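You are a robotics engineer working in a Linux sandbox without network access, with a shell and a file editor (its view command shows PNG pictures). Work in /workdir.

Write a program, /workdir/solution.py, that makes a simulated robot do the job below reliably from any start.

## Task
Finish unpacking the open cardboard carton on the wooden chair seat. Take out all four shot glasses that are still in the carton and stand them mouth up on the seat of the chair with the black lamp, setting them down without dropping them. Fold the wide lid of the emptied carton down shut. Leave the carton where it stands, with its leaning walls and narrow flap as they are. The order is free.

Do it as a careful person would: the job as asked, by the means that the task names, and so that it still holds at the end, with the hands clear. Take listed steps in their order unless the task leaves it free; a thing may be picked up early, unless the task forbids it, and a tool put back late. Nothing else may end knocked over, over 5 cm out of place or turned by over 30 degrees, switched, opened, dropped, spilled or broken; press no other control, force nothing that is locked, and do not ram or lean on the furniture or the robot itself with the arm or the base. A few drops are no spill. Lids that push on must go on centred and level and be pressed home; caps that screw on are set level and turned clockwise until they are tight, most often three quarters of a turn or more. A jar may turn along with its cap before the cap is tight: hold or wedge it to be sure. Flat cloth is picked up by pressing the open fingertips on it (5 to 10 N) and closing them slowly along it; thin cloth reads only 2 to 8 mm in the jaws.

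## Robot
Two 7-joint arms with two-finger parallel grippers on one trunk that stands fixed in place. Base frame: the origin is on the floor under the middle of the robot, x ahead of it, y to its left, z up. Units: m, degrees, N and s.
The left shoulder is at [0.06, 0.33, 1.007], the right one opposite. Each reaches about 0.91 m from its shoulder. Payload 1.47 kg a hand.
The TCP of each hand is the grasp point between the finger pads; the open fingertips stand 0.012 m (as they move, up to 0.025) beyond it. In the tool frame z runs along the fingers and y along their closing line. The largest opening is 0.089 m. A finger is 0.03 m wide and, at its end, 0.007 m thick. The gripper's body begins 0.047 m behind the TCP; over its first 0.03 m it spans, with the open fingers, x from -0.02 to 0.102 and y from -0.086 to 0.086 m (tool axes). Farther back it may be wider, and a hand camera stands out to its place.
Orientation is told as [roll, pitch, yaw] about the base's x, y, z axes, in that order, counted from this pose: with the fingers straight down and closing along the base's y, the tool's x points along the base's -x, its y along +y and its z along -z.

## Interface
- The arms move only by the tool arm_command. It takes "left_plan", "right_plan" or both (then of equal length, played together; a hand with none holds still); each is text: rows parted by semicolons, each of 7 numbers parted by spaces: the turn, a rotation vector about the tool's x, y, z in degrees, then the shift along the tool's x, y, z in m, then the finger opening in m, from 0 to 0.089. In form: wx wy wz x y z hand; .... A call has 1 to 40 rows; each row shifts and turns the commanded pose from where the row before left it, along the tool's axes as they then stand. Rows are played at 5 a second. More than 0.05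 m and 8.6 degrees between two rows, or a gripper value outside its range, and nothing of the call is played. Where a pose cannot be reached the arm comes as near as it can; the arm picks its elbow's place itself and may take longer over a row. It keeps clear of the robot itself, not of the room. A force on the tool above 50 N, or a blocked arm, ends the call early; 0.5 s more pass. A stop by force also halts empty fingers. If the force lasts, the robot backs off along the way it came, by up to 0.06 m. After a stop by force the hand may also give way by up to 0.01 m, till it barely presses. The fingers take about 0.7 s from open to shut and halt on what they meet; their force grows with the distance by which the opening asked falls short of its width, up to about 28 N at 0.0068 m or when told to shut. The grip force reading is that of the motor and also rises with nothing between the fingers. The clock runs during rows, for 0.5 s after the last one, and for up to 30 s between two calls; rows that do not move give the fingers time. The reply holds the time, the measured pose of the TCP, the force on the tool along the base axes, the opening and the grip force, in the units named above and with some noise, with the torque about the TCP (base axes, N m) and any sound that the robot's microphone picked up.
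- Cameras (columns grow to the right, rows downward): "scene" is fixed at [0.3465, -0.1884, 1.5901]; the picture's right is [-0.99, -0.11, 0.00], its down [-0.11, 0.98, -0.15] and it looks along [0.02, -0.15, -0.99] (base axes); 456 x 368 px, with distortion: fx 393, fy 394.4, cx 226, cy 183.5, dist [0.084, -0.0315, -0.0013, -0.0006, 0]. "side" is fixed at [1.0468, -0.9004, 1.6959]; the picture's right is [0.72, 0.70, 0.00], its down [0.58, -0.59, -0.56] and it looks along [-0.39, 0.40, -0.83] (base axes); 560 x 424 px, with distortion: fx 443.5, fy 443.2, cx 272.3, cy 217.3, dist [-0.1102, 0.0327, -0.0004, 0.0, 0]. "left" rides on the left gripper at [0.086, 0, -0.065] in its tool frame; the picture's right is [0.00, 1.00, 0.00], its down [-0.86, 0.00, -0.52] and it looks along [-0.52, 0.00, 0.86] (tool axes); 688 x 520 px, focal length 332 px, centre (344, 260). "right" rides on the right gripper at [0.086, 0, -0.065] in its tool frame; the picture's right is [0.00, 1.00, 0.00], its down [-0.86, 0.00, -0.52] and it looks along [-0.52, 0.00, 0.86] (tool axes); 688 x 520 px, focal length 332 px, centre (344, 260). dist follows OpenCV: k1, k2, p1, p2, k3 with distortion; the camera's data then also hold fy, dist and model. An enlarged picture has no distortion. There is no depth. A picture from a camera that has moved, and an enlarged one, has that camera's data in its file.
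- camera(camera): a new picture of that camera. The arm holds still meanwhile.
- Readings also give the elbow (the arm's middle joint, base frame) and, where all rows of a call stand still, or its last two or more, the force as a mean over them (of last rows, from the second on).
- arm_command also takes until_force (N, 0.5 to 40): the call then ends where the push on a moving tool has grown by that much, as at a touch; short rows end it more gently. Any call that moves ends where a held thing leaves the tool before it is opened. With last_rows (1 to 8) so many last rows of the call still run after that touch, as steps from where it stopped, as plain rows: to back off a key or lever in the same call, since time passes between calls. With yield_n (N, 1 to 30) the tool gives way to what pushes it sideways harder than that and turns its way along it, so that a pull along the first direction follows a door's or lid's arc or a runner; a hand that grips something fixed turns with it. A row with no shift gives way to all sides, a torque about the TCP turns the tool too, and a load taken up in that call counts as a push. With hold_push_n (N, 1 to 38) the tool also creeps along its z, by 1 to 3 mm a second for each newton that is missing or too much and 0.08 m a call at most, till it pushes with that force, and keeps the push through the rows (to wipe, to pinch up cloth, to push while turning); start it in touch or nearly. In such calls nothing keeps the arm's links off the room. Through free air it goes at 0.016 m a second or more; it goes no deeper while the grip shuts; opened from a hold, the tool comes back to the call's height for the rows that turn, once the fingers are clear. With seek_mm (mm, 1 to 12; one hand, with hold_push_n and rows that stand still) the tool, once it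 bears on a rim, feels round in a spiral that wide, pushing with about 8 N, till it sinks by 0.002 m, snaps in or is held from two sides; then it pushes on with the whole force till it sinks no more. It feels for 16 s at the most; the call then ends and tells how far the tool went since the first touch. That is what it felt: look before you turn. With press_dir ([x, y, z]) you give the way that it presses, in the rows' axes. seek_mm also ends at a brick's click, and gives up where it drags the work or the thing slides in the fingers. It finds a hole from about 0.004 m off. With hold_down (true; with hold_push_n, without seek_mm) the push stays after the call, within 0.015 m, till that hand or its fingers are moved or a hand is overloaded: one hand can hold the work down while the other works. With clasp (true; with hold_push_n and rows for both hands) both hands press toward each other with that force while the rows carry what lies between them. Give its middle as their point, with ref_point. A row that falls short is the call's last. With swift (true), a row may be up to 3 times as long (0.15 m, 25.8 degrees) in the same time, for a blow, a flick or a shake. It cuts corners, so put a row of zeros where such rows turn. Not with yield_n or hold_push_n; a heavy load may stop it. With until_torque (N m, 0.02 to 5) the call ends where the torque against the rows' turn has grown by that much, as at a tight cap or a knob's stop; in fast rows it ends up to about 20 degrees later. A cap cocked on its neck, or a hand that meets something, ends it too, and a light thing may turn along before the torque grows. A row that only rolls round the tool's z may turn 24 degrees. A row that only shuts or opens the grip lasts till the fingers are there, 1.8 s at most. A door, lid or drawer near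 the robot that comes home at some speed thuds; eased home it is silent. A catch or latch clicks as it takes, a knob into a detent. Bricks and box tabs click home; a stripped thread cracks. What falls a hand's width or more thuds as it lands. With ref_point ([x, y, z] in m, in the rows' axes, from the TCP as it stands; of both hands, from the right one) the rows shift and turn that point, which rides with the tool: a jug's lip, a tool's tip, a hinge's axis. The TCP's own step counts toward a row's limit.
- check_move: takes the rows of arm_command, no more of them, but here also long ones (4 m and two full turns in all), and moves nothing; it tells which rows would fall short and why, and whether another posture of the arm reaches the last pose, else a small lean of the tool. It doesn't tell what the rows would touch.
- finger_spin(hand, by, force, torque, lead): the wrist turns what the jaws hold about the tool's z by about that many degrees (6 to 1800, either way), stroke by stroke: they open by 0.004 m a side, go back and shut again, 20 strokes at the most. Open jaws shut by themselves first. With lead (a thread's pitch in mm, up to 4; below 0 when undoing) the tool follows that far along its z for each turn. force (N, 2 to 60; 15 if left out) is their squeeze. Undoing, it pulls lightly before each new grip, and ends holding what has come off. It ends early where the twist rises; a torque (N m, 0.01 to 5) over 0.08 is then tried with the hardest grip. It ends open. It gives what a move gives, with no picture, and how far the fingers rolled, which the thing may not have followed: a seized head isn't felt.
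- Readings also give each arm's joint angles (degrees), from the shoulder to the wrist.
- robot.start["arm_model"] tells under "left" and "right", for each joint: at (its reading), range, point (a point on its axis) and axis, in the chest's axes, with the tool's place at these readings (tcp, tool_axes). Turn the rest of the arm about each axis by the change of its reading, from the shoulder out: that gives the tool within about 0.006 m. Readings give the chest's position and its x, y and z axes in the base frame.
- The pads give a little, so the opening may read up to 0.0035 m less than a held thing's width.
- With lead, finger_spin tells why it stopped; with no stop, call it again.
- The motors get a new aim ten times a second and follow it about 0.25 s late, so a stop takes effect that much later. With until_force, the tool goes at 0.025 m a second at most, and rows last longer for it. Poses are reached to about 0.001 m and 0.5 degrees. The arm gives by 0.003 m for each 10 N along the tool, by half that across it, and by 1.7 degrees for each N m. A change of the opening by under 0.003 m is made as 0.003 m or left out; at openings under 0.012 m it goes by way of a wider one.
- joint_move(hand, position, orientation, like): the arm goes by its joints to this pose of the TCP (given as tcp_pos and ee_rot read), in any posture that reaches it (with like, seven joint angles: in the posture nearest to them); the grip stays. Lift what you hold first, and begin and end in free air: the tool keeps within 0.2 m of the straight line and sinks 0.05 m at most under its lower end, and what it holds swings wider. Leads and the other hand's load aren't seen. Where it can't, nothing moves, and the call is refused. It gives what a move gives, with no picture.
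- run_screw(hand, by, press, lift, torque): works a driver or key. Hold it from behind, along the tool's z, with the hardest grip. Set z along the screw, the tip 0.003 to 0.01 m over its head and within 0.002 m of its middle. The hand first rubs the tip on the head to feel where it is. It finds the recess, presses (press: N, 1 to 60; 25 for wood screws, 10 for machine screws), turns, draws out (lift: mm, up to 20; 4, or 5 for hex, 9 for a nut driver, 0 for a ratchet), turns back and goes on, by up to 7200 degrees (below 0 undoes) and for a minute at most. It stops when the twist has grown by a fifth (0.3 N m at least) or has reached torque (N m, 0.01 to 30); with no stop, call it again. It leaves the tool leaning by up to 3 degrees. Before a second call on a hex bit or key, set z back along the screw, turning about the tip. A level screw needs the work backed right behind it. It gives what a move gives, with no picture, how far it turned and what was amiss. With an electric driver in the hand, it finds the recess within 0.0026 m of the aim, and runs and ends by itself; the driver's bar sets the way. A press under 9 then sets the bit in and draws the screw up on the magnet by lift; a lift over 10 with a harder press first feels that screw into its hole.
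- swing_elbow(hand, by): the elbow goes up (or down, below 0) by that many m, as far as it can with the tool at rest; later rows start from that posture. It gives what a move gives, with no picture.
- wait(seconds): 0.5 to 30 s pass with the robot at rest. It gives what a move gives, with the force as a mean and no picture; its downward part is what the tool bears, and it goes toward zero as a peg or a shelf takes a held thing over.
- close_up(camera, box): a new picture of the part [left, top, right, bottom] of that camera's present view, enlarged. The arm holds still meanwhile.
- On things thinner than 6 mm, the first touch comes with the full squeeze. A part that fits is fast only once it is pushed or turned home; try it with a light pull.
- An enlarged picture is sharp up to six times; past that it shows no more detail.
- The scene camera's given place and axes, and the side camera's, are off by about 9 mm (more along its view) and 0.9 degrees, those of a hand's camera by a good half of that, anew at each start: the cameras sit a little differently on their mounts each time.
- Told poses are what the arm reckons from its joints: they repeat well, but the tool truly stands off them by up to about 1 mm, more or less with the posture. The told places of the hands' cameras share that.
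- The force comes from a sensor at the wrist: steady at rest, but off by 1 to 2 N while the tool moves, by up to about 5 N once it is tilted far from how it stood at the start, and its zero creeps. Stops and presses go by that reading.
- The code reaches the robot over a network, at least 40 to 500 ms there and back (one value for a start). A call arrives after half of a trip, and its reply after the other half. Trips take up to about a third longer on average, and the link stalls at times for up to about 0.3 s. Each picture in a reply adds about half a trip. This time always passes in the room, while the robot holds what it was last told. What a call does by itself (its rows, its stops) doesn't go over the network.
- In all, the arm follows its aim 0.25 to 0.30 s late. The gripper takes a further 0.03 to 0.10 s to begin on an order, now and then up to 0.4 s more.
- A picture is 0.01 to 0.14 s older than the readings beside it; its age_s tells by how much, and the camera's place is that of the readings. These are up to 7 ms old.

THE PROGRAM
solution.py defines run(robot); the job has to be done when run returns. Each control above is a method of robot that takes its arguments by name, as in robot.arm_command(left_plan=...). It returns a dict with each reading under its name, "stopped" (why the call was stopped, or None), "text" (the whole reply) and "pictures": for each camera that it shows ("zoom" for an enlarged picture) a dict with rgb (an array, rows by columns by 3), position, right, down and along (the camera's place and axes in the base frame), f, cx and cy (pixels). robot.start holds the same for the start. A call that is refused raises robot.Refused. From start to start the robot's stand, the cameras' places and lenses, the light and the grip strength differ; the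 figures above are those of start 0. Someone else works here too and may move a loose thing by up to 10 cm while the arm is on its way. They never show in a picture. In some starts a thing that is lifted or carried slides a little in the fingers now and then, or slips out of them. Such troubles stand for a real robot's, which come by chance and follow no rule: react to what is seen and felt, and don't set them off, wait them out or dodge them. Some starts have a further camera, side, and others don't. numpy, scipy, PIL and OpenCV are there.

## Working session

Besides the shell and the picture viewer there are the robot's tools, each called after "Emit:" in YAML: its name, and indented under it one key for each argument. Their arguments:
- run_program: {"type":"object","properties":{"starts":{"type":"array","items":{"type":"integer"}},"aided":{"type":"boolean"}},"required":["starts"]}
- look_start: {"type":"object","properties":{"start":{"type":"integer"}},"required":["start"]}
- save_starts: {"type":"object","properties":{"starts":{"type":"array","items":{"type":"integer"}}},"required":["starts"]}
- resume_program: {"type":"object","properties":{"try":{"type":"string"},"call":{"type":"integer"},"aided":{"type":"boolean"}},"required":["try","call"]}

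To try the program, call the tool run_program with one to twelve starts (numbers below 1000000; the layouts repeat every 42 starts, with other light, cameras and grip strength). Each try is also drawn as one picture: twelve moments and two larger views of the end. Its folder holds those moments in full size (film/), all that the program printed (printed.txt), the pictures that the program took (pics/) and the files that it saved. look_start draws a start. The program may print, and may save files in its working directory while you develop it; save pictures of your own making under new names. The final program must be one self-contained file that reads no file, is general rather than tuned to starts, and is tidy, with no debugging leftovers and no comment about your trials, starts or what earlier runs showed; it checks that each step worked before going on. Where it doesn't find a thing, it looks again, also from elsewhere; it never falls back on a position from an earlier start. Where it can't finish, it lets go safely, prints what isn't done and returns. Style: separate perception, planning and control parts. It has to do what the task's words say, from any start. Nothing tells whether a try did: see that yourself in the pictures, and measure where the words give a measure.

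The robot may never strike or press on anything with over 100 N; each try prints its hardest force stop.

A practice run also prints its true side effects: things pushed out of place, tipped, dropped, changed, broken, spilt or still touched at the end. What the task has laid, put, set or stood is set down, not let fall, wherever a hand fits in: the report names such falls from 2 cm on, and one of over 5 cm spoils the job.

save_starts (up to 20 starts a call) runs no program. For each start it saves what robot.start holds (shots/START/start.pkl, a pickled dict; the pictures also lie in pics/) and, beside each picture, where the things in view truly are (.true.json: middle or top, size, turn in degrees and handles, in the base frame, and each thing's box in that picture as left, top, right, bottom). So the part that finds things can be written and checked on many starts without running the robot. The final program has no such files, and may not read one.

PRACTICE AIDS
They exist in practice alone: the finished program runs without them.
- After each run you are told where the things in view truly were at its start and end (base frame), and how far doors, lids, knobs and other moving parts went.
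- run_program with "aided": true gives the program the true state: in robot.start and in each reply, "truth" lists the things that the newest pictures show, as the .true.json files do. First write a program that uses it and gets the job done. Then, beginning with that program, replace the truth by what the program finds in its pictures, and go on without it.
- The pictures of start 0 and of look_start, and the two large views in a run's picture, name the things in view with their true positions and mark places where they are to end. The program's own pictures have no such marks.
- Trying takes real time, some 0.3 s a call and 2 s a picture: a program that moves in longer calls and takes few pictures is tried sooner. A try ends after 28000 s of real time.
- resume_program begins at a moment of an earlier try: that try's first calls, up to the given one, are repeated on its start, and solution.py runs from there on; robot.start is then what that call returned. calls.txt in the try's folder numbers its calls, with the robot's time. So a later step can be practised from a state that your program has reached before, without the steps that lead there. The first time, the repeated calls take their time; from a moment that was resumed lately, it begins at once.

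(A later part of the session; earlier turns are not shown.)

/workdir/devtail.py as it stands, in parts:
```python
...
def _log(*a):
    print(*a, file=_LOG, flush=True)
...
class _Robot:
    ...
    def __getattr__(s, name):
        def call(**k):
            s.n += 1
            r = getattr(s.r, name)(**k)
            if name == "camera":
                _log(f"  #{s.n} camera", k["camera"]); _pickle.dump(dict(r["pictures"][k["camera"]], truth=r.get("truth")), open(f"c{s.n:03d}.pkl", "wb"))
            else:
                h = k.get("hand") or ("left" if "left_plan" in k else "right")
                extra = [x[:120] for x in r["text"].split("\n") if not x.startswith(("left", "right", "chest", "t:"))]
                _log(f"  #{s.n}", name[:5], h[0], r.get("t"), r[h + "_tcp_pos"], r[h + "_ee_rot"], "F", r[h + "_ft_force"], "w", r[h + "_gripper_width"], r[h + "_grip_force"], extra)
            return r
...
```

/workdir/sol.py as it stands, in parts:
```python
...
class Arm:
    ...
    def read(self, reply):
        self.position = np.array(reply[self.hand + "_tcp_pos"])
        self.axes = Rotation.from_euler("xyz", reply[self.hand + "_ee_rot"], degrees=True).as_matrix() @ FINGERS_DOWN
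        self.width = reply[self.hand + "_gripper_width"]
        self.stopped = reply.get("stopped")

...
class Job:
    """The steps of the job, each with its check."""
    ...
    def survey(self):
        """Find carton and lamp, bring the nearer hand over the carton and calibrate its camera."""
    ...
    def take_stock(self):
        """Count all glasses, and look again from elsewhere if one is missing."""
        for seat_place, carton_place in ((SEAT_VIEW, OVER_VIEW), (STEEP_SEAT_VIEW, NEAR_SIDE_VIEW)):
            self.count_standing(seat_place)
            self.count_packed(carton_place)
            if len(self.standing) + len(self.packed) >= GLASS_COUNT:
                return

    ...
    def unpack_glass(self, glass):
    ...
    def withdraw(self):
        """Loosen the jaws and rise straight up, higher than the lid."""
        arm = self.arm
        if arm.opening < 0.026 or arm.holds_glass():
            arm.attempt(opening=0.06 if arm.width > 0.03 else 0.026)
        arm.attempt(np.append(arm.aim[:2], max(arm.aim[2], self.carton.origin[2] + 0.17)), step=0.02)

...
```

```bash
cd /workdir && cat runs/014_start15/log.txt | cut -c1-220 | sed -n 1,175p; cat kin.py
```

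```text
== survey []
     spot_carton [1.565, F([ 0.3795 -0.2738  0.516 ],-4.0)]
     find_lamp [ 0.6536 -0.6801  0.465 ]
== take_stand [F([ 0.3795 -0.2738  0.516 ],-4.0), [ 0.6536 -0.6801  0.465 ]]
  #1 arm_c l 8.0 [0.2797, 0.4008, 0.9495] [-0.2, 0.0, 0.0] F [-0.1, 0.0, -0.3] w 0.0888 0.1 []
  #2 joint r 13.1 [0.3557, -0.2285, 0.7912] [-0.1, 0.0, -94.1] F [-0.2, 0.1, 0.0] w 0.0888 0.0 []
  #3 arm_c r 13.9 [0.356, -0.2276, 0.7913] [-0.1, 0.0, -94.2] F [-0.1, 0.0, 0.1] w 0.0888 0.1 []
  #4 camera right
      dividers [0.821, F([ 0.3887 -0.2642  0.528 ],-1.0)]
     find_carton F([ 0.3887 -0.2642  0.528 ],-1.0)
  #5 arm_c r 23.0 [0.3619, -0.2194, 0.8028] [0.3, -0.1, -90.8] F [-0.2, 0.0, -0.1] w 0.0888 0.1 []
  #6 camera right
  #7 arm_c r 24.9 [0.3622, -0.2255, 0.6778] [-0.1, 30.2, -90.8] F [-0.2, 0.2, -0.2] w 0.0888 0.0 []
  #8 camera right
  #9 arm_c r 26.3 [0.3604, -0.336, 0.6789] [0.0, 30.2, -91.0] F [0.2, -0.2, 0.3] w 0.0888 0.1 []
  #10 camera right
  #11 arm_c r 27.4 [0.3589, -0.3956, 0.6787] [0.0, 30.0, -91.0] F [0.1, 0.1, 0.1] w 0.0888 0.1 []
  #12 camera right
  #13 arm_c r 29.2 [0.3585, -0.4594, 0.7538] [0.3, -0.2, -91.0] F [0.0, 0.3, 0.0] w 0.0888 0.0 []
  #14 camera right
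     find_fingertips [[151.125 344.5  ]
 [528.125 344.25 ]]
     find_rims [[ 0.3335 -0.2884  0.528 ], [ 0.3373 -0.1856  0.528 ], [ 0.3856 -0.3415  0.528 ], [ 0.3883 -0.2383  0.528 ]]
     find_rims [[ 0.3375 -0.1936  0.528 ], [ 0.3336 -0.2976  0.528 ], [ 0.3895 -0.2464  0.528 ], [ 0.386  -0.3508  0.528 ]]
     find_rims [[ 0.3902 -0.2462  0.528 ], [ 0.3348 -0.297   0.528 ], [ 0.3378 -0.1934  0.528 ], [ 0.3874 -0.3505  0.528 ]]
     find_rims [[ 0.3382 -0.1925  0.528 ], [ 0.3878 -0.3495  0.528 ], [ 0.3352 -0.2965  0.528 ], [ 0.3908 -0.2455  0.528 ]]
     calibrate [[-0.0004  0.0004  0.0155 -0.0004  0.0114 -0.0033], 0.514]
== unpack []
== take_stock []
== count_standing [[-0.110, 0.290, 0]]
  #15 arm_c r 35.0 [0.3581, -0.4593, 0.739] [0.1, -0.1, -90.9] F [-0.2, -0.1, 0.0] w 0.0888 0.1 []
  #16 camera right
     find_lamp [ 0.6661 -0.6792  0.4629]
     find_rims []
== count_packed [[-0.030, 0.250, 30]]
== locate_carton [[-0.030, 0.250, 30]]
  #17 arm_c r 38.0 [0.3596, -0.336, 0.6645] [0.3, 29.9, -90.7] F [0.1, 0.1, 0.3] w 0.0888 0.1 []
  #18 camera right
      dividers [0.862, F([ 0.3911 -0.2722  0.5139],-1.0)]
     find_carton F([ 0.3911 -0.2722  0.5139],-1.0)
     find_rims [[ 0.3923 -0.2463  0.5139], [ 0.3374 -0.2973  0.5139], [ 0.34   -0.194   0.5139], [ 0.3899 -0.3501  0.5139]]
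== unpack_glass [[ 0.3899 -0.3501  0.5139]]
     choose_spot [ 0.3704 -0.6311  0.4479]
== pick [[ 0.3899 -0.3501  0.5139]]
== look_closely [[ 0.3899 -0.3501  0.5139]]
  #19 arm_c r 41.2 [0.3628, -0.3503, 0.5941] [-0.3, 0.2, -91.2] F [0.0, 0.0, 0.2] w 0.0888 0.0 []
  #20 camera right
      dividers [0.783, F([ 0.3898 -0.273   0.5139],-1.0)]
     find_rims [[ 0.3885 -0.3511  0.5139]]
== slide_glass [[ 0.3885 -0.3511  0.5139], -0.027]
  #21 arm_c r 42.6 [0.3711, -0.3509, 0.551] [-0.1, 0.2, -91.1] F [-0.3, 0.2, 0.4] w 0.0259 0.0 []
  #22 arm_c r 44.6 [0.371, -0.3508, 0.5153] [-0.1, 0.2, -91.1] F [-0.1, -0.1, 0.3] w 0.0259 0.1 []
  #23 arm_c r 46.4 [0.3709, -0.3499, 0.5153] [-0.1, 0.2, -91.1] F [-0.1, -0.1, 0.1] w 0.0149 0.0 []
  #24 arm_c r 48.7 [0.3409, -0.3496, 0.5161] [0.0, 0.2, -91.1] F [0.2, 0.2, 0.5] w 0.0151 1.0 []
  #25 arm_c r 49.7 [0.3436, -0.3498, 0.5163] [-0.1, 0.1, -91.1] F [0.1, 0.3, 0.0] w 0.0259 0.0 []
  #26 arm_c r 50.9 [0.344, -0.3497, 0.5508] [0.0, 0.1, -91.1] F [-0.1, 0.1, 0.1] w 0.0259 0.0 []
== look_closely [[ 0.3614 -0.3506  0.5139]]
  #27 arm_c r 52.5 [0.3609, -0.3507, 0.5937] [0.0, -0.3, -91.1] F [-0.2, 0.0, 0.1] w 0.0888 0.1 []
  #28 camera right
      dividers [0.828, F([ 0.3901 -0.2736  0.5139],-1.0)]
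     find_rims [[ 0.3632 -0.3508  0.5139]]
  #29 arm_c r 54.0 [0.363, -0.3505, 0.5444] [-0.1, -0.3, -91.1] F [-0.4, 0.0, 0.2] w 0.0597 0.1 []
  #30 arm_c r 56.0 [0.3636, -0.3504, 0.5101] [0.0, -0.3, -91.1] F [-0.1, -0.1, 0.3] w 0.0597 0.2 []
  #31 arm_c r 57.5 [0.3633, -0.3508, 0.5102] [0.1, 0.0, -91.2] F [-0.2, -0.1, 0.1] w 0.0443 28.6 []
  #32 arm_c r 59.4 [0.3634, -0.3506, 0.5884] [0.1, 0.0, -91.2] F [-0.2, 0.1, -0.7] w 0.0443 27.6 []
  #33 arm_c r 63.8 [0.3723, -0.6217, 0.5249] [-0.2, -0.3, -91.4] F [-0.2, 0.1, -0.4] w 0.0443 28.0 []
  #34 arm_c r 68.0 [0.3622, -0.3511, 0.5883] [-0.2, -0.3, -91.4] F [-0.3, 0.1, -0.4] w 0.0443 27.6 []
== set_down []
  #35 arm_c r 76.8 [0.3619, -0.3512, 0.5102] [-0.1, -0.2, -91.4] F [-0.5, 0.3, 0.6] w 0.0443 28.0 ['stopped in row 40 (right hand): the force on the tool changed by as much as was asked; the commanded pose now lies on th
  #36 arm_c r 77.8 [0.362, -0.3513, 0.5102] [-0.1, -0.2, -91.4] F [-0.1, 0.1, 0.1] w 0.0648 0.0 []
== withdraw []
  #37 arm_c r 80.2 [0.3624, -0.3518, 0.6839] [-0.1, -0.2, -91.4] F [-0.3, 0.1, 0.0] w 0.0648 0.0 []
== take_stock []
== count_standing [[-0.110, 0.290, 0]]
  #38 arm_c r 81.7 [0.3616, -0.4699, 0.7391] [-0.1, -0.1, -90.8] F [-0.2, 0.0, 0.3] w 0.0888 0.0 []
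  #39 camera right
     find_lamp [ 0.6657 -0.6804  0.4629]
     find_rims []
== count_packed [[-0.030, 0.250, 30]]
== locate_carton [[-0.030, 0.250, 30]]
  #40 arm_c r 83.9 [0.3634, -0.3447, 0.6649] [-0.3, 30.2, -90.8] F [0.2, 0.1, 0.1] w 0.0888 0.2 []
  #41 camera right
      dividers [0.879, F([ 0.3912 -0.2729  0.5139],-1.0)]
     find_carton F([ 0.3912 -0.2729  0.5139],-1.0)
     find_rims [[ 0.3375 -0.2978  0.5139], [ 0.3923 -0.2467  0.5139], [ 0.3399 -0.1946  0.5139], [ 0.3629 -0.3502  0.5139]]
== unpack_glass [[ 0.3629 -0.3502  0.5139]]
     choose_spot [ 0.3695 -0.6851  0.4479]
== pick [[ 0.3629 -0.3502  0.5139]]
== look_closely [[ 0.3629 -0.3502  0.5139]]
  #42 arm_c r 86.8 [0.3634, -0.3507, 0.5936] [0.2, 0.2, -91.0] F [-0.6, 0.3, 0.0] w 0.0888 0.1 []
  #43 camera right
      dividers [0.822, F([ 0.3903 -0.2738  0.5139],-1.0)]
     find_rims [[ 0.3613 -0.3515  0.5139]]
  #44 arm_c r 88.4 [0.361, -0.3519, 0.5448] [-0.2, 0.2, -91.0] F [-0.2, 0.1, 0.1] w 0.0599 0.1 []
  #45 arm_c r 90.4 [0.3612, -0.3516, 0.5099] [-0.2, 0.2, -91.0] F [-0.2, 0.0, 0.3] w 0.0599 0.0 []
  #46 arm_c r 91.9 [0.3612, -0.3518, 0.5101] [-0.2, 0.2, -91.0] F [-0.4, 0.0, 0.2] w 0.044 27.7 []
  #47 arm_c r 93.8 [0.3613, -0.3508, 0.5882] [-0.1, 0.2, -91.0] F [-0.2, 0.1, -0.6] w 0.044 28.1 []
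  #48 arm_c r 98.4 [0.3716, -0.6268, 0.526] [-0.2, -0.3, -91.5] F [-0.4, 0.0, -0.4] w 0.044 28.1 []
  #49 arm_c r 102.6 [0.3624, -0.3517, 0.5888] [-0.5, -0.1, -91.5] F [-0.1, 0.0, -0.4] w 0.044 27.6 []
== set_down []
  #50 arm_c r 111.4 [0.3624, -0.3518, 0.5103] [-0.4, -0.1, -91.6] F [0.0, -0.3, 0.7] w 0.044 27.7 ['stopped in row 40 (right hand): the force on the tool changed by as much as was asked; the commanded pose now lies on th
  #51 arm_c r 112.5 [0.3623, -0.3517, 0.5103] [-0.4, -0.1, -91.6] F [-0.3, 0.1, 0.4] w 0.0648 0.0 []
== withdraw []
  #52 arm_c r 114.9 [0.3616, -0.3513, 0.6845] [-0.4, -0.1, -91.5] F [-0.5, 0.3, -0.1] w 0.0648 0.1 []
== take_stock []
== count_standing [[-0.110, 0.290, 0]]
  #53 arm_c r 116.3 [0.3603, -0.4689, 0.7395] [-0.3, -0.1, -90.9] F [-0.2, 0.0, 0.0] w 0.0888 0.0 []
  #54 camera right
     find_lamp [ 0.6688 -0.6816  0.4629]
     find_rims []
== count_packed [[-0.030, 0.250, 30]]
== locate_carton [[-0.030, 0.250, 30]]
  #55 arm_c r 119.2 [0.3613, -0.3453, 0.6635] [-0.1, 29.8, -91.0] F [0.2, 0.3, 0.6] w 0.0888 0.1 []
  #56 camera right
      dividers [0.879, F([ 0.3914 -0.2735  0.5139],-1.0)]
     find_carton F([ 0.3914 -0.2735  0.5139],-1.0)
     find_rims [[ 0.3925 -0.2474  0.5139], [ 0.3378 -0.2983  0.5139], [ 0.3402 -0.1951  0.5139], [ 0.3638 -0.3506  0.5139]]
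== unpack_glass [[ 0.3638 -0.3506  0.5139]]
     choose_spot [ 0.4549 -0.4926  0.4479]
== pick [[ 0.3638 -0.3506  0.5139]]
== look_closely [[ 0.3638 -0.3506  0.5139]]
  #57 arm_c r 122.1 [0.3636, -0.3505, 0.5938] [0.3, 0.2, -91.0] F [-0.4, 0.0, 0.1] w 0.0888 0.1 []
  #58 camera right
      dividers [0.803, F([ 0.3905 -0.2741  0.5139],-1.0)]
     find_rims [[ 0.3623 -0.3513  0.5139]]
  #59 arm_c r 124.3 [0.3628, -0.3511, 0.5451] [0.0, -0.3, -91.0] F [-0.3, 0.2, 0.0] w 0.0599 0.1 []
  #60 arm_c r 126.3 [0.3633, -0.3514, 0.5103] [0.0, -0.2, -91.0] F [-0.2, 0.2, 0.2] w 0.0599 0.1 []
  #61 arm_c r 127.9 [0.3628, -0.3513, 0.5103] [0.0, -0.3, -91.0] F [-0.3, 0.2, 0.3] w 0.044 27.7 []
  #62 arm_c r 129.8 [0.3624, -0.351, 0.5884] [0.0, -0.3, -91.0] F [-0.2, 0.0, -0.5] w 0.044 27.6 []
  #63 arm_c r 133.6 [0.4551, -0.4926, 0.525] [-0.1, -0.3, -91.0] F [-0.4, 0.3, -0.5] w 0.044 27.4 []
== set_down []
  #64 arm_c r 136.4 [0.4552, -0.4922, 0.5078] [-0.1, -0.2, -91.0] F [-0.5, 0.0, 0.4] w 0.044 28.3 ['stopped in row 11 (right hand): the force on the tool changed by as much as was asked; the commanded pose now lies on th
  #65 arm_c r 137.5 [0.4552, -0.4922, 0.5078] [-0.1, -0.2, -91.0] F [-0.2, 0.2, 0.2] w 0.0648 0.1 []
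== withdraw []
  #66 arm_c r 140.0 [0.4552, -0.4926, 0.6847] [0.0, -0.3, -90.9] F [-0.3, 0.1, 0.1] w 0.0648 0.0 []
== take_stock []
== count_standing [[-0.110, 0.290, 0]]
  #67 arm_c r 141.2 [0.3591, -0.4701, 0.7388] [0.2, 0.1, -91.0] F [-0.1, 0.1, 0.5] w 0.0888 0.1 []
  #68 camera right
     find_lamp [ 0.6643 -0.6799  0.4629]
     find_rims [[ 0.4568 -0.4914  0.5119]]
== count_packed [[-0.030, 0.250, 30]]
== locate_carton [[-0.030, 0.250, 30]]
  #69 arm_c r 144.2 [0.3613, -0.3463, 0.664] [0.0, 29.9, -91.0] F [0.1, 0.0, 0.5] w 0.0888 0.1 []
  #70 camera right
      dividers [0.872, F([ 0.3915 -0.2732  0.5139],-1.0)]
     find_carton F([ 0.3915 -0.2732  0.5139],-1.0)
     find_rims [[ 0.3378 -0.2981  0.5139], [ 0.3926 -0.247   0.5139], [ 0.3402 -0.1948  0.5139]]
== unpack_glass [[ 0.3378 -0.2981  0.5139]]
     choose_spot [ 0.3695 -0.5711  0.4479]
== pick [[ 0.3378 -0.2981  0.5139]]
== look_closely [[ 0.3378 -0.2981  0.5139]]
  #71 arm_c r 147.7 [0.3644, -0.2993, 0.5942] [0.2, 0.2, -91.0] F [-0.3, -0.1, 0.2] w 0.0888 0.1 []
  #72 camera right
      dividers [0.797, F([ 0.3906 -0.2742  0.5139],-1.0)]
     find_rims [[ 0.3361 -0.2993  0.5139]]
== slide_glass [[ 0.3361 -0.2993  0.5139], 0.027]
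  #73 arm_c r 149.6 [0.3525, -0.2994, 0.5508] [0.1, 0.1, -91.1] F [-0.2, 0.1, 0.3] w 0.0257 0.1 []
  #74 arm_c r 151.8 [0.3533, -0.2996, 0.5161] [0.0, 0.1, -91.1] F [-0.2, 0.2, 0.5] w 0.0257 0.1 []
  #75 arm_c r 152.8 [0.3532, -0.2997, 0.5162] [0.1, 0.1, -91.1] F [-0.3, 0.2, 0.4] w 0.0149 0.0 []
  #76 arm_c r 155.0 [0.384, -0.2998, 0.5166] [0.0, 0.2, -91.1] F [-0.5, 0.1, 0.6] w 0.0149 0.5 []
  #77 arm_c r 156.0 [0.3805, -0.3001, 0.5167] [0.0, 0.2, -91.1] F [-0.2, 0.2, 0.3] w 0.0259 0.1 []
  #78 arm_c r 157.2 [0.3802, -0.3, 0.5513] [0.1, 0.2, -91.1] F [0.0, 0.2, -0.2] w 0.0259 0.2 []
== look_closely [[ 0.3631 -0.2998  0.5139]]
  #79 arm_c r 158.3 [0.3627, -0.2996, 0.5942] [0.1, 0.1, -91.1] F [-0.4, -0.2, 0.3] w 0.0883 0.1 []
  #80 camera right
      dividers [0.750, F([ 0.3905 -0.2743  0.5139],-1.0)]
     find_rims [[ 0.3615 -0.3007  0.5139]]
  #81 arm_c r 159.7 [0.3612, -0.3011, 0.5445] [0.0, 0.1, -91.1] F [-0.2, -0.3, 0.1] w 0.0597 0.1 []
  #82 arm_c r 161.7 [0.3616, -0.3009, 0.5102] [0.0, 0.1, -91.1] F [-0.3, -0.2, 0.5] w 0.0597 0.1 []
  #83 arm_c r 163.5 [0.362, -0.301, 0.5105] [0.1, 0.1, -91.1] F [-0.2, 0.1, 0.4] w 0.0451 28.0 []
  #84 arm_c r 165.3 [0.3616, -0.3011, 0.5883] [0.1, 0.1, -91.1] F [-0.3, 0.4, -0.7] w 0.0451 27.7 []
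  #85 arm_c r 169.5 [0.371, -0.5704, 0.5258] [0.0, 0.0, -90.9] F [0.0, 0.7, -0.4] w 0.0451 27.7 []
== set_down []
  #86 arm_c r 172.4 [0.3701, -0.571, 0.5086] [-0.1, 0.0, -91.0] F [-0.4, 0.1, 0.5] w 0.0451 27.6 ['stopped in row 11 (right hand): the force on the tool changed by as much as was asked; the commanded pose now lies on th'
import numpy as np,pickle
from scipy.spatial.transform import Rotation as Rot
from scipy.optimize import least_squares
R0=np.diag([-1.,1,-1])
def rpy(r): return Rot.from_euler('xyz',r,degrees=True).as_matrix()@R0
class K:
    def __init__(s,st,h):
        s.m=st['arm_model'][h];s.c=np.array(st['chest position'])
    def fk(s,q):
        m=s.m;R=np.eye(3);t=np.zeros(3);pts=[]
        for a,p,ax,qq in zip(m['at'],m['point'],m['axis'],q):
            p=np.array(p);Q=Rot.from_rotvec(np.array(ax)/np.linalg.norm(ax)*np.radians(qq-a)).as_matrix()
            pts.append(R@p+t+s.c)
            t=t+R@(p-Q@p);R=R@Q
        return R@np.array(m['tcp'])+t+s.c,R@np.array(m['tool_axes']).T,np.array(pts)
    def ik(s,p,R,q0):
        def f(q):
            a,b,_=s.fk(q);return np.r_[(a-p)*1000,Rot.from_matrix(b@R.T).as_rotvec()*500,q[2]*0.01,q[4]*0.01]
        r=np.array(s.m['range']);x=least_squares(f,q0,bounds=(r[:,0],r[:,1]))
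        return x.x,np.linalg.norm(x.fun[:6])
if __name__=='__main__':
    np.set_printoptions(suppress=True,precision=3,linewidth=200)
    st=pickle.load(open('shots/0/start.pkl','rb'));k=K(st,'right')
    print(k.fk([11.4,63.1,-21.6,134.9,-51.3,-25.1,141.2]))
    for z in (0.51,0.6,0.75):
      for r in (0.25,0.3,0.4,0.5,0.6,0.63,0.65,0.66,0.67,0.68,0.7):
        print(z,r,*k.ik(np.array([0.06+r,-0.33,z]),rpy([0,0,-90]),[0,50,0,120,0,10,-90]))
```

```bash
cd /workdir && sed -n 30,36p runs/014_start15/calls.txt | cut -c1-400; cat > solution.py <<'EOF'
import numpy as np
def run(robot):
    s = robot.start
    print({k:v for k,v in s.items() if k not in ('pictures','arm_model','text')})
    print(s['text'])
    r = robot.check_move(right_plan="0.02 0 0 0 0 0 0".replace("0.02 0 0 0 0 0","0 0 0 0.06 0 0"))
    print(r['text'])
    r = robot.check_move(right_plan="0 0 0 -0.06 0 0 0")
    print(r['text'])
    r = robot.arm_command(right_plan="0 0 0 0 0 0 0;0 0 0 0 0 0 0;0 0 0 0 0 0 0")
    print(r['text'])
    r = robot.arm_command(right_plan="0 0 0 -0.02 0 0 0;0 0 0 -0.02 0 0 0")
    print(r['text'])
    r = robot.arm_command(right_plan="0 0 0 0.02 0 0 0;0 0 0 0.02 0 0 0")
    print(r['text'])
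    if 'arm_model' in s: print(s['arm_model']['right'])
EOF
```

```text
30 56.0 s arm_command
31 57.5 s arm_command
32 59.4 s arm_command
33 63.8 s arm_command
34 68.0 s arm_command
35 76.8 s arm_command
36 77.8 s arm_command
```

Emit:
resume_program:
  try: "014_start15"
  call: 33

```text
start 15: the program ran to its end; ended at 67 s after 5 calls; force stops 0; side effects: chair carton glass middle4 is still touched; picture: runs/015_start15/film.png
truly, at the start (base frame, m): shot glass middle [0.339, -0.195, 0.484], turned 93.0 degrees; right chair seat top [0.51, -0.585, 0.45], turned -90.0 degrees; shot glass middle [0.389, -0.35, 0.484], turned -132.0 degrees; shot glass middle [0.391, -0.247, 0.484], turned 102.0 degrees; shot glass middle [0.336, -0.298, 0.484], turned 94.0 degrees; chair carton lid middle [0.484, -0.275, 0.581], turned to 72.0 degrees (shut 0.0, open 100.0); lamp head middle [0.579, -0.719, 0.862], turned to -0.1 degrees (shut -20.0, open 70.0); chair carton slotted tuck middle [0.224, -0.27, 0.537], turned to 0.0 degrees (shut 0.0, open 80.0); lamp button middle [0.651, -0.719, 0.869], slid to -0.0 (shut 0.0, open 0.002); chair carton middle [0.39, -0.273, 0.483], turned -91.0 degrees; chair carton back wall middle [0.48, -0.275, 0.485], turned to 14.0 degrees (shut 0.0, open 90.0); chair carton top flap middle [0.24, -0.27, 0.514], turned to 100.0 degrees (shut 0.0, open 100.0); chair carton front wall middle [0.285, -0.271, 0.475], turned to 45.0 degrees (shut 0.0, open 90.0); right wooden chair middle [0.58, -0.576, 0.467], turned -90.0 degrees; work lamp middle [0.647, -0.672, 0.662], turned -90.0 degrees; left wooden chair middle [0.578, -0.124, 0.467], turned -90.0 degrees
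truly, at the end (base frame, m): shot glass middle [0.339, -0.195, 0.484], turned 93.0 degrees; right chair seat top [0.51, -0.585, 0.45], turned -90.0 degrees; shot glass middle [0.374, -0.59, 0.498], turned -134.0 degrees; shot glass middle [0.391, -0.247, 0.484], turned 102.0 degrees; shot glass middle [0.336, -0.298, 0.484], turned 94.0 degrees; chair carton lid middle [0.484, -0.275, 0.581], turned to 72.0 degrees (shut 0.0, open 100.0); right wooden chair middle [0.58, -0.576, 0.467], turned -90.0 degrees; work lamp middle [0.647, -0.672, 0.662], turned -90.0 degrees; chair carton middle [0.39, -0.273, 0.483], turned -91.0 degrees; chair carton back wall middle [0.48, -0.275, 0.485], turned to 14.0 degrees (shut 0.0, open 90.0); chair carton front wall middle [0.285, -0.271, 0.475], turned to 45.1 degrees (shut 0.0, open 90.0); shelf carton front wall middle [0.48, -0.914, 0.475], turned to -0.0 degrees (shut 0.0, open 90.0); shelf carton top flap middle [0.507, -0.914, 0.508], turned to -0.0 degrees (shut 0.0, open 100.0); reeded glass door middle [0.257, -0.816, 0.265], turned to 0.0 degrees (shut 0.0, open 78.0); shelf carton middle [0.562, -0.913, 0.473], turned -90.0 degrees; shelf carton lid middle [0.581, -0.913, 0.512], turned to 1.4 degrees (shut 0.0, open 100.0)
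truly, parts that move: chair carton lid turns from 0 (shut) to 100 (open) degrees: 72 at the start, 72 to 72 on the way, 72 at the end; lamp head turns from -20 (shut) to 70 (open) degrees: -0.1 at the start, -0.1 to -0.1 on the way, -0.1 at the end; chair carton slotted tuck turns from 0 (shut) to 80 (open) degrees: 0 at the start, 0 to 0 on the way, 0 at the end; lamp button slides from 0 (shut) to 2 (open) mm: -0 at the start, -0 to -0 on the way, -0 at the end; chair carton back wall turns from 0 (shut) to 90 (open) degrees: 14 at the start, 14 to 14 on the way, 14 at the end; chair carton top flap turns from 0 (shut) to 100 (open) degrees: 100 at the start, 100 to 100.1 on the way, 100.1 at the end; chair carton front wall turns from 0 (shut) to 90 (open) degrees: 45 at the start, 45 to 45.1 on the way, 45.1 at the end; shelf carton front wall turns from 0 (shut) to 90 (open) degrees: -0 at the start, -0 to -0 on the way, -0 at the end
0, 1.007]
chest axes: [[1.0, 0.0, 0.0], [0.0, 1.0, 0.0], [0.0, 0.0, 1.0]]
t: 66.0
left_tcp_pos: [0.2801, 0.4007, 0.9499]
left_ee_rot: [0.0, 0.0, 0.0]
left_ft_force: [0.0, -0.5, 0.1]
left_wrist_torque: [0.08, 0.01, 0.0]
left_gripper_width: 0.0888
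left_grip_force: 0.1
left_joint angles: [24.3, -61.4, -33.1, 157.7, -29.1, 80.6, -167.9]
left_elbow: [-0.1441, 0.4532, 1.1859]
right_tcp_pos: [0.3731, -0.6314, 0.5242]
right_ee_rot: [-0.3, -0.2, -91.5]
right_ft_force: [-0.4, -0.1, -0.3]
right_wrist_torque: [0.0, -0.05, 0.01]
right_gripper_width: 0.0443
right_grip_force: 27.8
right_joint angles: [36.3, 118.3, -67.3, 115.5, 124.9, 83.9, -175.3]
right_elbow: [0.2891, -0.2218, 0.8498]
right hand out of reach, approached as far as the arm can: row 1 (row 1: joint 2, 7 at its end (1 is at the shoulder); short by 0.011 m and 0.0 degrees)
right joints allow a turn about the tool's z of: [360.0, 0.0]
chest position: [-0.0001, 0.0, 1.007]
chest axes: [[1.0, 0.0, 0.0], [0.0, 1.0, 0.0], [0.0, 0.0, 1.0]]
t: 67.0
left_tcp_pos: [0.28, 0.4008, 0.9499]
left_ee_rot: [0.0, 0.0, 0.0]
left_ft_force: [0.0, -0.6, 0.1]
left_wrist_torque: [0.09, 0.0, 0.0]
left_gripper_width: 0.0888
left_grip_force: 0.1
left_joint angles: [24.3, -61.4, -33.1, 157.7, -29.1, 80.6, -167.9]
left_elbow: [-0.1429, 0.4531, 1.186]
right_tcp_pos: [0.3742, -0.5908, 0.5242]
right_ee_rot: [-0.3, -0.3, -91.6]
right_ft_force: [-0.2, -0.2, -0.7]
right_wrist_torque: [0.03, -0.03, 0.01]
right_gripper_width: 0.0443
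right_grip_force: 27.8
right_joint angles: [41.2, 110.8, -62.2, 119.8, 122.0, 78.1, -175.6]
right_elbow: [0.2899, -0.1899, 0.88]
right joints allow a turn about the tool's z of: [360.0, 0.0]
chest position: [-0.0001, 0.0, 1.007]
chest axes: [[1.0, 0.0, 0.0], [0.0, 1.0, 0.0], [0.0, 0.0, 1.0]]
{'at': [1.41, 2.98, -25.21, 150.82, 2.87, 26.52, 153.71], 'range': [[-175.0, 175.0], [-116.0, 118.0], [-175.0, 175.0], [-3.0, 181.0], [-175.0, 175.0], [-95.0, 178.0], [-175.0, 175.0]], 'point': [[0.06, -0.33, 0.0], [0.06, -0.33, 0.0], [0.0753, -0.3296, 0.2926], [0.1232, -0.3508, 0.2901], [0.3241, -0.4459, 0.0182], [0.3241, -0.4459, 0.0182], [0.3922, -0.4795, -0.0788]], 'axis': [[0.0, 0.0, 1.0], [-0.0247, 0.9997, 0.0], [0.0521, 0.0013, 0.9986], [0.403, 0.915, -0.0222], [0.4001, -0.1979, -0.8948], [0.4436, 0.8962, 0.0001], [-0.0001, 0.0002, -1.0]], 'slides': [False, False, False, False, False, False, False], 'tcp': [0.3921, -0.4795, -0.2286], 'tool_axes': [[-1.0, 0.0008, 0.0001], [0.0008, 1.0, 0.0002], [-0.0001, 0.0002, -1.0]]}
```

```bash
cd /workdir && head -c 5000 runs/015_start15/printed.txt; ls runs/014_start15 runs/014_start15/pics | head -60; grep -l "joint angles" -r runs/*/printed.txt | head
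```

```text
{'stopped': None, 't': 63.8, 'left_tcp_pos': [0.2801, 0.4007, 0.9499], 'left_ee_rot': [0.0, 0.0, 0.0], 'left_ft_force': [0.3, -0.4, 0.2], 'left_wrist_torque': [0.06, 0.05, 0.01], 'left_gripper_width': 0.0888, 'left_grip_force': 0.0, 'left_joint angles': [24.3, -61.4, -33.1, 157.7, -29.1, 80.6, -167.9], 'left_elbow': [-0.1429, 0.4529, 1.1861], 'right_tcp_pos': [0.3722, -0.6218, 0.5249], 'right_ee_rot': [-0.2, -0.3, -91.4], 'right_ft_force': [-0.2, 0.1, -0.4], 'right_wrist_torque': [-0.01, -0.05, 0.01], 'right_gripper_width': 0.0443, 'right_grip_force': 27.7, 'right_joint angles': [38.4, 117.8, -66.3, 117.1, 125.2, 83.7, -175.1], 'right_elbow': [0.2849, -0.2128, 0.852], 'right hand out of reach, approached as far as the arm can': 'row 19 (row 19: joint 2, 7 at its end (1 is at the shoulder); short by 0.009 m and 0.0 degrees)', "right joints allow a turn about the tool's z of": [360.0, 0.0], 'chest position': [-0.0001, 0.0, 1.007], 'chest axes': [[1.0, -0.0001, 0.0], [0.0001, 1.0, 0.0], [0.0, 0.0, 1.0]]}
t: 63.8
left_tcp_pos: [0.2801, 0.4007, 0.9499]
left_ee_rot: [0.0, 0.0, 0.0]
left_ft_force: [0.3, -0.4, 0.2]
left_wrist_torque: [0.06, 0.05, 0.01]
left_gripper_width: 0.0888
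left_grip_force: 0.0
left_joint angles: [24.3, -61.4, -33.1, 157.7, -29.1, 80.6, -167.9]
left_elbow: [-0.1429, 0.4529, 1.1861]
right_tcp_pos: [0.3722, -0.6218, 0.5249]
right_ee_rot: [-0.2, -0.3, -91.4]
right_ft_force: [-0.2, 0.1, -0.4]
right_wrist_torque: [-0.01, -0.05, 0.01]
right_gripper_width: 0.0443
right_grip_force: 27.7
right_joint angles: [38.4, 117.8, -66.3, 117.1, 125.2, 83.7, -175.1]
right_elbow: [0.2849, -0.2128, 0.852]
right hand out of reach, approached as far as the arm can: row 19 (row 19: joint 2, 7 at its end (1 is at the shoulder); short by 0.009 m and 0.0 degrees)
right joints allow a turn about the tool's z of: [360.0, 0.0]
chest position: [-0.0001, 0.0, 1.007]
chest axes: [[1.0, -0.0001, 0.0], [0.0001, 1.0, 0.0], [0.0, 0.0, 1.0]]
every row is in reach
right hand would fall short: row 1 (row 1: joint 2, 7 at its end (1 is at the shoulder); short by 0.051 m and 0.0 degrees; another posture of the arm reaches the last pose)
t: 65.2
left_tcp_pos: [0.28, 0.4008, 0.9499]
left_ee_rot: [0.0, 0.0, 0.0]
left_ft_force: [0.2, -0.5, 0.1]
left_mean force: [0.26, -0.52, 0.1]
left_wrist_torque: [0.08, 0.03, 0.01]
left_gripper_width: 0.0888
left_grip_force: 0.0
left_joint angles: [24.3, -61.4, -33.1, 157.7, -29.1, 80.6, -167.9]
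left_elbow: [-0.1441, 0.4532, 1.1859]
right_tcp_pos: [0.3725, -0.6217, 0.5248]
right_ee_rot: [-0.2, -0.2, -91.4]
right_ft_force: [-0.1, 0.1, -0.5]
right_mean force: [-0.19, 0.11, -0.45]
right_wrist_torque: [-0.01, -0.02, 0.01]
right_gripper_width: 0.0443
right_grip_force: 28.0
right_joint angles: [38.2, 117.7, -66.3, 117.0, 125.2, 83.7, -175.2]
right_elbow: [0.2861, -0.213, 0.8521]
right joints allow a turn about the tool's z of: [360.0, 0.0]
chest position: [-0.0001, 0.0, 1.007]
chest axes: [[1.0, 0.0, 0.0], [0.0, 1.0, 0.0], [0.0, 0.0, 1.0]]
t: 66.0
left_tcp_pos: [0.2801, 0.4007, 0.9499]
left_ee_rot: [0.0, 0.0, 0.0]
left_ft_force: [0.0, -0.5, 0.1]
left_wrist_torque: [0.08, 0.01, 0.0]
left_gripper_width: 0.0888
left_grip_force: 0.1
left_joint angles: [24.3, -61.4, -33.1, 157.7, -29.1, 80.6, -167.9]
left_elbow: [-0.1441, 0.4532, 1.1859]
right_tcp_pos: [0.3731, -0.6314, 0.5242]
right_ee_rot: [-0.3, -0.2, -91.5]
right_ft_force: [-0.4, -0.1, -0.3]
right_wrist_torque: [0.0, -0.05, 0.01]
right_gripper_width: 0.0443
right_grip_force: 27.8
right_joint angles: [36.3, 118.3, -67.3, 115.5, 124.9, 83.9, -175.3]
right_elbow: [0.2891, -0.2218, 0.8498]
right hand out of reach, approached as far as the arm can: row 1 (row 1: joint 2, 7 at its end (1 is at the shoulder); short by 0.011 m and 0.0 degrees)
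right joints allow a turn about the tool's z of: [360.0, 0.0]
chest position: [-0.0001, 0.0, 1.007]
chest axes: [[1.0, 0.0, 0.0], [0.0, 1.0, 0.0], [0.0, 0.0, 1.0]]
t: 67.0
left_tcp_pos: [0.28, 0.4008, 0.9499]
left_ee_rot: [0.0, 0.0, 0.0]
left_ft_force: [0.0, -0.6, 0.1]
left_wrist_torque: [0.09, 0.0, 0.0]
left_gripper_width: 0.0888
left_grip_force: 0.1
left_joint angles: [24.3, -61.4, -33.1, 157.7, -29.1, 80.6, -167.9]
left_elbow: [-0.1429, 0.4531, 1.186]
right_tcp_pos: [0.3742, -0.5908, 0.5242]
right_ee_rot: [-0.3, -0.3, -91.6]
right_ft_force: [-0.2, -0.2, -0.7]
right_wrist_torque: [0.03, -0.03, 0.01]
right_gripper_width: 0.0443
right_grip_force: 27.8
right_joint angles: [41.2, 110.8, -62.2, 119.8, 122.0, 78.1, -175.6]
right_elbow: [0.2899, -0.1899, 0.88]
right joints allow a turn about the tool's z of: [360.0, 0.0]
chest position: [-0.0001, 0.0, 1.007]
chest axes: [[1.0, 0.0, 0.0], [0.0, 1.0, 0.0], [0.0, 0.0, 1.0]]
{'at': [1.41, 2.98, -25.21, 150.82, 2.87, 26.52, 153.71], 'range': [[-175.0, 175.0], [-116.0, 118.0], [-175.0, 175.0], [-3.0, 181.0], [-175.0, 175.0], [-95.0, 178.0], [-175.0, 175.0]], 'point': [[0.06, -0.33, 0.0], [0.06, -0.33, 0.0], [0.0753, -0.3296, 0.2926], [0.1232, -0.3508, 0.2901], [0.3241, -0.4459, 0.0182], [0.runs/014_start15:
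c004.pkl
c006.pkl
c008.pkl
c010.pkl
c012.pkl
c014.pkl
c016.pkl
c018.pkl
c020.pkl
c028.pkl
c039.pkl
c041.pkl
c043.pkl
c054.pkl
c056.pkl
c058.pkl
c068.pkl
c070.pkl
c072.pkl
c080.pkl
c090.pkl
c092.pkl
c094.pkl
c102.pkl
c112.pkl
c114.pkl
c116.pkl
c124.pkl
c134.pkl
c136.pkl
c138.pkl
c140.pkl
c147.pkl
calls.txt
film
film.png
log.txt
pics
printed.txt
solution.py
start.pkl

runs/014_start15/pics:
000_left.json
000_left.png
000_right.json
000_right.png
000_scene.json
000_scene.png
000_side.json
000_side.png
006_right.json
006_right.png
009_right.json
009_right.png
011_right.json
011_right.png
013_right.json
013_right.png
runs/003_start0/printed.txt
runs/015_start15/printed.txt
```

```bash
cd /workdir && python - <<'EOF'
s=open('devtail.py').read()
s=s.replace('''r[h + "_grip_force"], extra)''','''r[h + "_grip_force"], "J", r[h + "_joint angles"], "E", r[h + "_elbow"], extra)''')
s=s.replace('''if not x.startswith(("left", "right", "chest", "t:"))]''','''if not x.startswith(("left_", "right_", "chest", "t:", "left joints", "right joints"))]''')
s=s.replace('''            if name == "camera":''','''            if name == "check_move":
                _log(f"  #{s.n} check", r["text"][:200])
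            elif name == "camera":''')
open('devtail.py','w').write(s)
EOF
cat sol.py devtail.py > solution.py; cat >> solution.py <<'EOF'

def _short(robot):
    job = Job(robot)
    job.survey()
    job.take_stock()
    try:
        job.unpack_glass(job.packed[0])
    except Trouble as t:
        print(t)
    job.withdraw()
_run = _short
EOF
grep -n "== survey" -A3 runs/014_start1[1-9]/log.txt | grep spot_carton
```

```text
runs/014_start11/log.txt-2-     spot_carton [1.459, F([0.4345 0.0538 0.516 ],44.0)]
runs/014_start13/log.txt-2-     spot_carton [1.428, F([0.4866 0.0073 0.516 ],44.0)]
runs/014_start14/log.txt-2-     spot_carton [1.479, F([0.4187 0.0628 0.516 ],44.0)]
runs/014_start15/log.txt-2-     spot_carton [1.565, F([ 0.3795 -0.2738  0.516 ],-4.0)]
runs/014_start16/log.txt-2-     spot_carton [1.674, F([0.4626 0.0307 0.516 ],44.0)]
runs/014_start17/log.txt-2-     spot_carton [1.597, F([0.4144 0.0498 0.516 ],44.0)]
runs/014_start18/log.txt-2-     spot_carton [1.712, F([ 0.4002 -0.2694  0.516 ],0.0)]
runs/014_start19/log.txt-2-     spot_carton [1.654, F([0.4401 0.021  0.516 ],44.0)]
```

Emit:
run_program:
  starts: [15,13,14]

```text
start 15: the program ran to its end; ended at 65 s after 36 calls; force stops 0; side effects: none; picture: runs/016_start15/film.png
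truly, at the start (base frame, m): shot glass middle [0.339, -0.195, 0.484], turned 93.0 degrees; right chair seat top [0.51, -0.585, 0.45], turned -90.0 degrees; shot glass middle [0.389, -0.35, 0.484], turned -132.0 degrees; shot glass middle [0.391, -0.247, 0.484], turned 102.0 degrees; shot glass middle [0.336, -0.298, 0.484], turned 94.0 degrees; chair carton lid middle [0.484, -0.275, 0.581], turned to 72.0 degrees (shut 0.0, open 100.0); lamp head middle [0.579, -0.719, 0.862], turned to -0.1 degrees (shut -20.0, open 70.0); chair carton slotted tuck middle [0.224, -0.27, 0.537], turned to 0.0 degrees (shut 0.0, open 80.0); lamp button middle [0.651, -0.719, 0.869], slid to -0.0 (shut 0.0, open 0.002); chair carton middle [0.39, -0.273, 0.483], turned -91.0 degrees; chair carton back wall middle [0.48, -0.275, 0.485], turned to 14.0 degrees (shut 0.0, open 90.0); chair carton top flap middle [0.24, -0.27, 0.514], turned to 100.0 degrees (shut 0.0, open 100.0); chair carton front wall middle [0.285, -0.271, 0.475], turned to 45.0 degrees (shut 0.0, open 90.0); right wooden chair middle [0.58, -0.576, 0.467], turned -90.0 degrees; work lamp middle [0.647, -0.672, 0.662], turned -90.0 degrees; left wooden chair middle [0.578, -0.124, 0.467], turned -90.0 degrees
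truly, at the end (base frame, m): shot glass middle [0.339, -0.195, 0.484], turned 93.0 degrees; right chair seat top [0.51, -0.585, 0.45], turned -90.0 degrees; shot glass middle [0.371, -0.626, 0.482], turned -127.0 degrees; shot glass middle [0.391, -0.247, 0.484], turned 102.0 degrees; shot glass middle [0.336, -0.298, 0.484], turned 94.0 degrees; chair carton lid middle [0.484, -0.275, 0.581], turned to 72.0 degrees (shut 0.0, open 100.0); right wooden chair middle [0.58, -0.576, 0.467], turned -90.0 degrees; work lamp middle [0.647, -0.672, 0.662], turned -90.0 degrees; lamp head middle [0.579, -0.719, 0.862], turned to -0.1 degrees (shut -20.0, open 70.0); shelf carton top flap middle [0.507, -0.914, 0.508], turned to -0.0 degrees (shut 0.0, open 100.0); shelf carton front wall middle [0.48, -0.914, 0.475], turned to -0.0 degrees (shut 0.0, open 90.0); lamp button middle [0.651, -0.719, 0.869], slid to -0.0 (shut 0.0, open 0.002); shelf carton lid middle [0.581, -0.913, 0.512], turned to 1.4 degrees (shut 0.0, open 100.0); woven tray middle [0.47, -0.98, 0.752], turned -88.0 degrees; shelf carton middle [0.562, -0.913, 0.473], turned -90.0 degrees; chair carton middle [0.39, -0.273, 0.483], turned -91.0 degrees
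truly, parts that move: chair carton lid turns from 0 (shut) to 100 (open) degrees: 72 at the start, 72 to 72 on the way, 72 at the end; lamp head turns from -20 (shut) to 70 (open) degrees: -0.1 at the start, -0.1 to -0.1 on the way, -0.1 at the end; chair carton slotted tuck turns from 0 (shut) to 80 (open) degrees: 0 at the start, 0 to 0 on the way, 0 at the end; lamp button slides from 0 (shut) to 2 (open) mm: -0 at the start, -0 to -0 on the way, -0 at the end; chair carton back wall turns from 0 (shut) to 90 (open) degrees: 14 at the start, 14 to 14 on the way, 14 at the end; chair carton top flap turns from 0 (shut) to 100 (open) degrees: 100 at the start, 100 to 100.1 on the way, 100.1 at the end; chair carton front wall turns from 0 (shut) to 90 (open) degrees: 45 at the start, 45 to 45.1 on the way, 45.1 at the end; shelf carton front wall turns from 0 (shut) to 90 (open) degrees: -0 at the start, -0 to -0 on the way, -0 at the end

start 13: the program ran to its end; ended at 63 s after 36 calls; force stops 0; side effects: none; picture: runs/016_start13/film.png
truly, at the start (base frame, m): shot glass middle [0.377, 0.031, 0.484], turned 138.0 degrees; right chair seat top [0.774, -0.123, 0.45], turned -45.0 degrees; shot glass middle [0.522, -0.043, 0.484], turned -87.0 degrees; shot glass middle [0.451, 0.031, 0.484], turned 147.0 degrees; shot glass middle [0.448, -0.043, 0.484], turned 139.0 degrees; chair carton lid middle [0.536, 0.077, 0.581], turned to 72.0 degrees (shut 0.0, open 100.0); chair carton slotted tuck middle [0.349, -0.102, 0.537], turned to 0.0 degrees (shut 0.0, open 80.0); chair carton top flap middle [0.361, -0.091, 0.514], turned to 100.0 degrees (shut 0.0, open 100.0); chair carton front wall middle [0.393, -0.06, 0.475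], turned to 45.0 degrees (shut 0.0, open 90.0); chair carton middle [0.469, 0.012, 0.483], turned -46.0 degrees; chair carton back wall middle [0.534, 0.074, 0.485], turned to 14.0 degrees (shut 0.0, open 90.0); left wooden chair middle [0.496, 0.25, 0.467], turned -45.0 degrees
truly, at the end (base frame, m): shot glass middle [0.377, 0.031, 0.484], turned 138.0 degrees; right chair seat top [0.774, -0.123, 0.45], turned -45.0 degrees; shot glass middle [0.704, -0.249, 0.482], turned -88.0 degrees; shot glass middle [0.451, 0.031, 0.484], turned 147.0 degrees; shot glass middle [0.448, -0.043, 0.484], turned 139.0 degrees; chair carton lid middle [0.536, 0.077, 0.581], turned to 72.0 degrees (shut 0.0, open 100.0); lamp head middle [0.918, -0.169, 0.862], turned to -0.1 degrees (shut -20.0, open 70.0); right wooden chair middle [0.817, -0.067, 0.467], turned -45.0 degrees; work lamp middle [0.933, -0.088, 0.662], turned -45.0 degrees; lamp button middle [0.969, -0.118, 0.869], slid to -0.0 (shut 0.0, open 0.002); shelf carton top flap middle [1.005, -0.358, 0.508], turned to -0.0 degrees (shut 0.0, open 100.0); woven tray middle [1.025, -0.431, 0.752], turned -43.0 degrees; shelf carton front wall middle [0.986, -0.377, 0.475], turned to -0.0 degrees (shut 0.0, open 90.0); shelf carton lid middle [1.056, -0.305, 0.512], turned to 1.4 degrees (shut 0.0, open 100.0); chair carton middle [0.469, 0.012, 0.483], turned -46.0 degrees; chair carton slotted tuck middle [0.349, -0.103, 0.537], turned to 0.0 degrees (shut 0.0, open 80.0)
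truly, parts that move: chair carton lid turns from 0 (shut) to 100 (open) degrees: 72 at the start, 72 to 72 on the way, 72 at the end; chair carton slotted tuck turns from 0 (shut) to 80 (open) degrees: 0 at the start, 0 to 0 on the way, 0 at the end; chair carton top flap turns from 0 (shut) to 100 (open) degrees: 100 at the start, 100 to 100.1 on the way, 100.1 at the end; chair carton front wall turns from 0 (shut) to 90 (open) degrees: 45 at the start, 45 to 45.2 on the way, 45.2 at the end; chair carton back wall turns from 0 (shut) to 90 (open) degrees: 14 at the start, 14 to 14 on the way, 14 at the end; lamp head turns from -20 (shut) to 70 (open) degrees: -0.1 at the start, -0.1 to -0.1 on the way, -0.1 at the end; lamp button slides from 0 (shut) to 2 (open) mm: -0 at the start, -0 to -0 on the way, -0 at the end; shelf carton front wall turns from 0 (shut) to 90 (open) degrees: -0 at the start, -0 to -0 on the way, -0 at the end

start 14: the program ran to its end; ended at 64 s after 36 calls; force stops 0; side effects: none; picture: runs/016_start14/film.png
truly, at the start (base frame, m): shot glass middle [0.342, 0.067, 0.484], turned 138.0 degrees; right chair seat top [0.739, -0.088, 0.45], turned -45.0 degrees; shot glass middle [0.487, -0.008, 0.484], turned -87.0 degrees; shot glass middle [0.416, 0.066, 0.484], turned 147.0 degrees; shot glass middle [0.413, -0.008, 0.484], turned 139.0 degrees; chair carton lid middle [0.501, 0.112, 0.581], turned to 72.0 degrees (shut 0.0, open 100.0); chair carton slotted tuck middle [0.314, -0.067, 0.537], turned to 0.0 degrees (shut 0.0, open 80.0); chair carton top flap middle [0.325, -0.056, 0.514], turned to 100.0 degrees (shut 0.0, open 100.0); chair carton front wall middle [0.358, -0.025, 0.475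], turned to 45.0 degrees (shut 0.0, open 90.0); chair carton back wall middle [0.498, 0.11, 0.485], turned to 14.0 degrees (shut 0.0, open 90.0); chair carton middle [0.433, 0.048, 0.483], turned -46.0 degrees
truly, at the end (base frame, m): shot glass middle [0.342, 0.067, 0.484], turned 138.0 degrees; right chair seat top [0.739, -0.088, 0.45], turned -45.0 degrees; shot glass middle [0.672, -0.22, 0.482], turned -82.0 degrees; shot glass middle [0.416, 0.066, 0.484], turned 147.0 degrees; shot glass middle [0.413, -0.008, 0.484], turned 139.0 degrees; chair carton lid middle [0.501, 0.112, 0.581], turned to 72.0 degrees (shut 0.0, open 100.0); lamp head middle [0.883, -0.134, 0.862], turned to -0.1 degrees (shut -20.0, open 70.0); right wooden chair middle [0.782, -0.032, 0.467], turned -45.0 degrees; work lamp middle [0.898, -0.052, 0.662], turned -45.0 degrees; lamp button middle [0.934, -0.083, 0.869], slid to -0.0 (shut 0.0, open 0.002); shelf carton top flap middle [0.969, -0.322, 0.508], turned to -0.0 degrees (shut 0.0, open 100.0); woven tray middle [0.99, -0.396, 0.752], turned -43.0 degrees; shelf carton front wall middle [0.951, -0.341, 0.475], turned to -0.0 degrees (shut 0.0, open 90.0); shelf carton lid middle [1.021, -0.27, 0.512], turned to 1.4 degrees (shut 0.0, open 100.0); shelf carton middle [1.008, -0.283, 0.473], turned -44.0 degrees; chair carton middle [0.433, 0.048, 0.483], turned -46.0 degrees
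truly, parts that move: chair carton lid turns from 0 (shut) to 100 (open) degrees: 72 at the start, 72 to 72 on the way, 72 at the end; chair carton slotted tuck turns from 0 (shut) to 80 (open) degrees: 0 at the start, 0 to 0 on the way, 0 at the end; chair carton top flap turns from 0 (shut) to 100 (open) degrees: 100 at the start, 100 to 100.1 on the way, 100.1 at the end; chair carton front wall turns from 0 (shut) to 90 (open) degrees: 45 at the start, 45 to 45.1 on the way, 45.1 at the end; chair carton back wall turns from 0 (shut) to 90 (open) degrees: 14 at the start, 14 to 14 on the way, 14 at the end; lamp head turns from -20 (shut) to 70 (open) degrees: -0.1 at the start, -0.1 to -0.1 on the way, -0.1 at the end; lamp button slides from 0 (shut) to 2 (open) mm: -0 at the start, -0 to -0 on the way, -0 at the end; shelf carton front wall turns from 0 (shut) to 90 (open) degrees: -0 at the start, -0 to -0 on the way, -0 at the end
```

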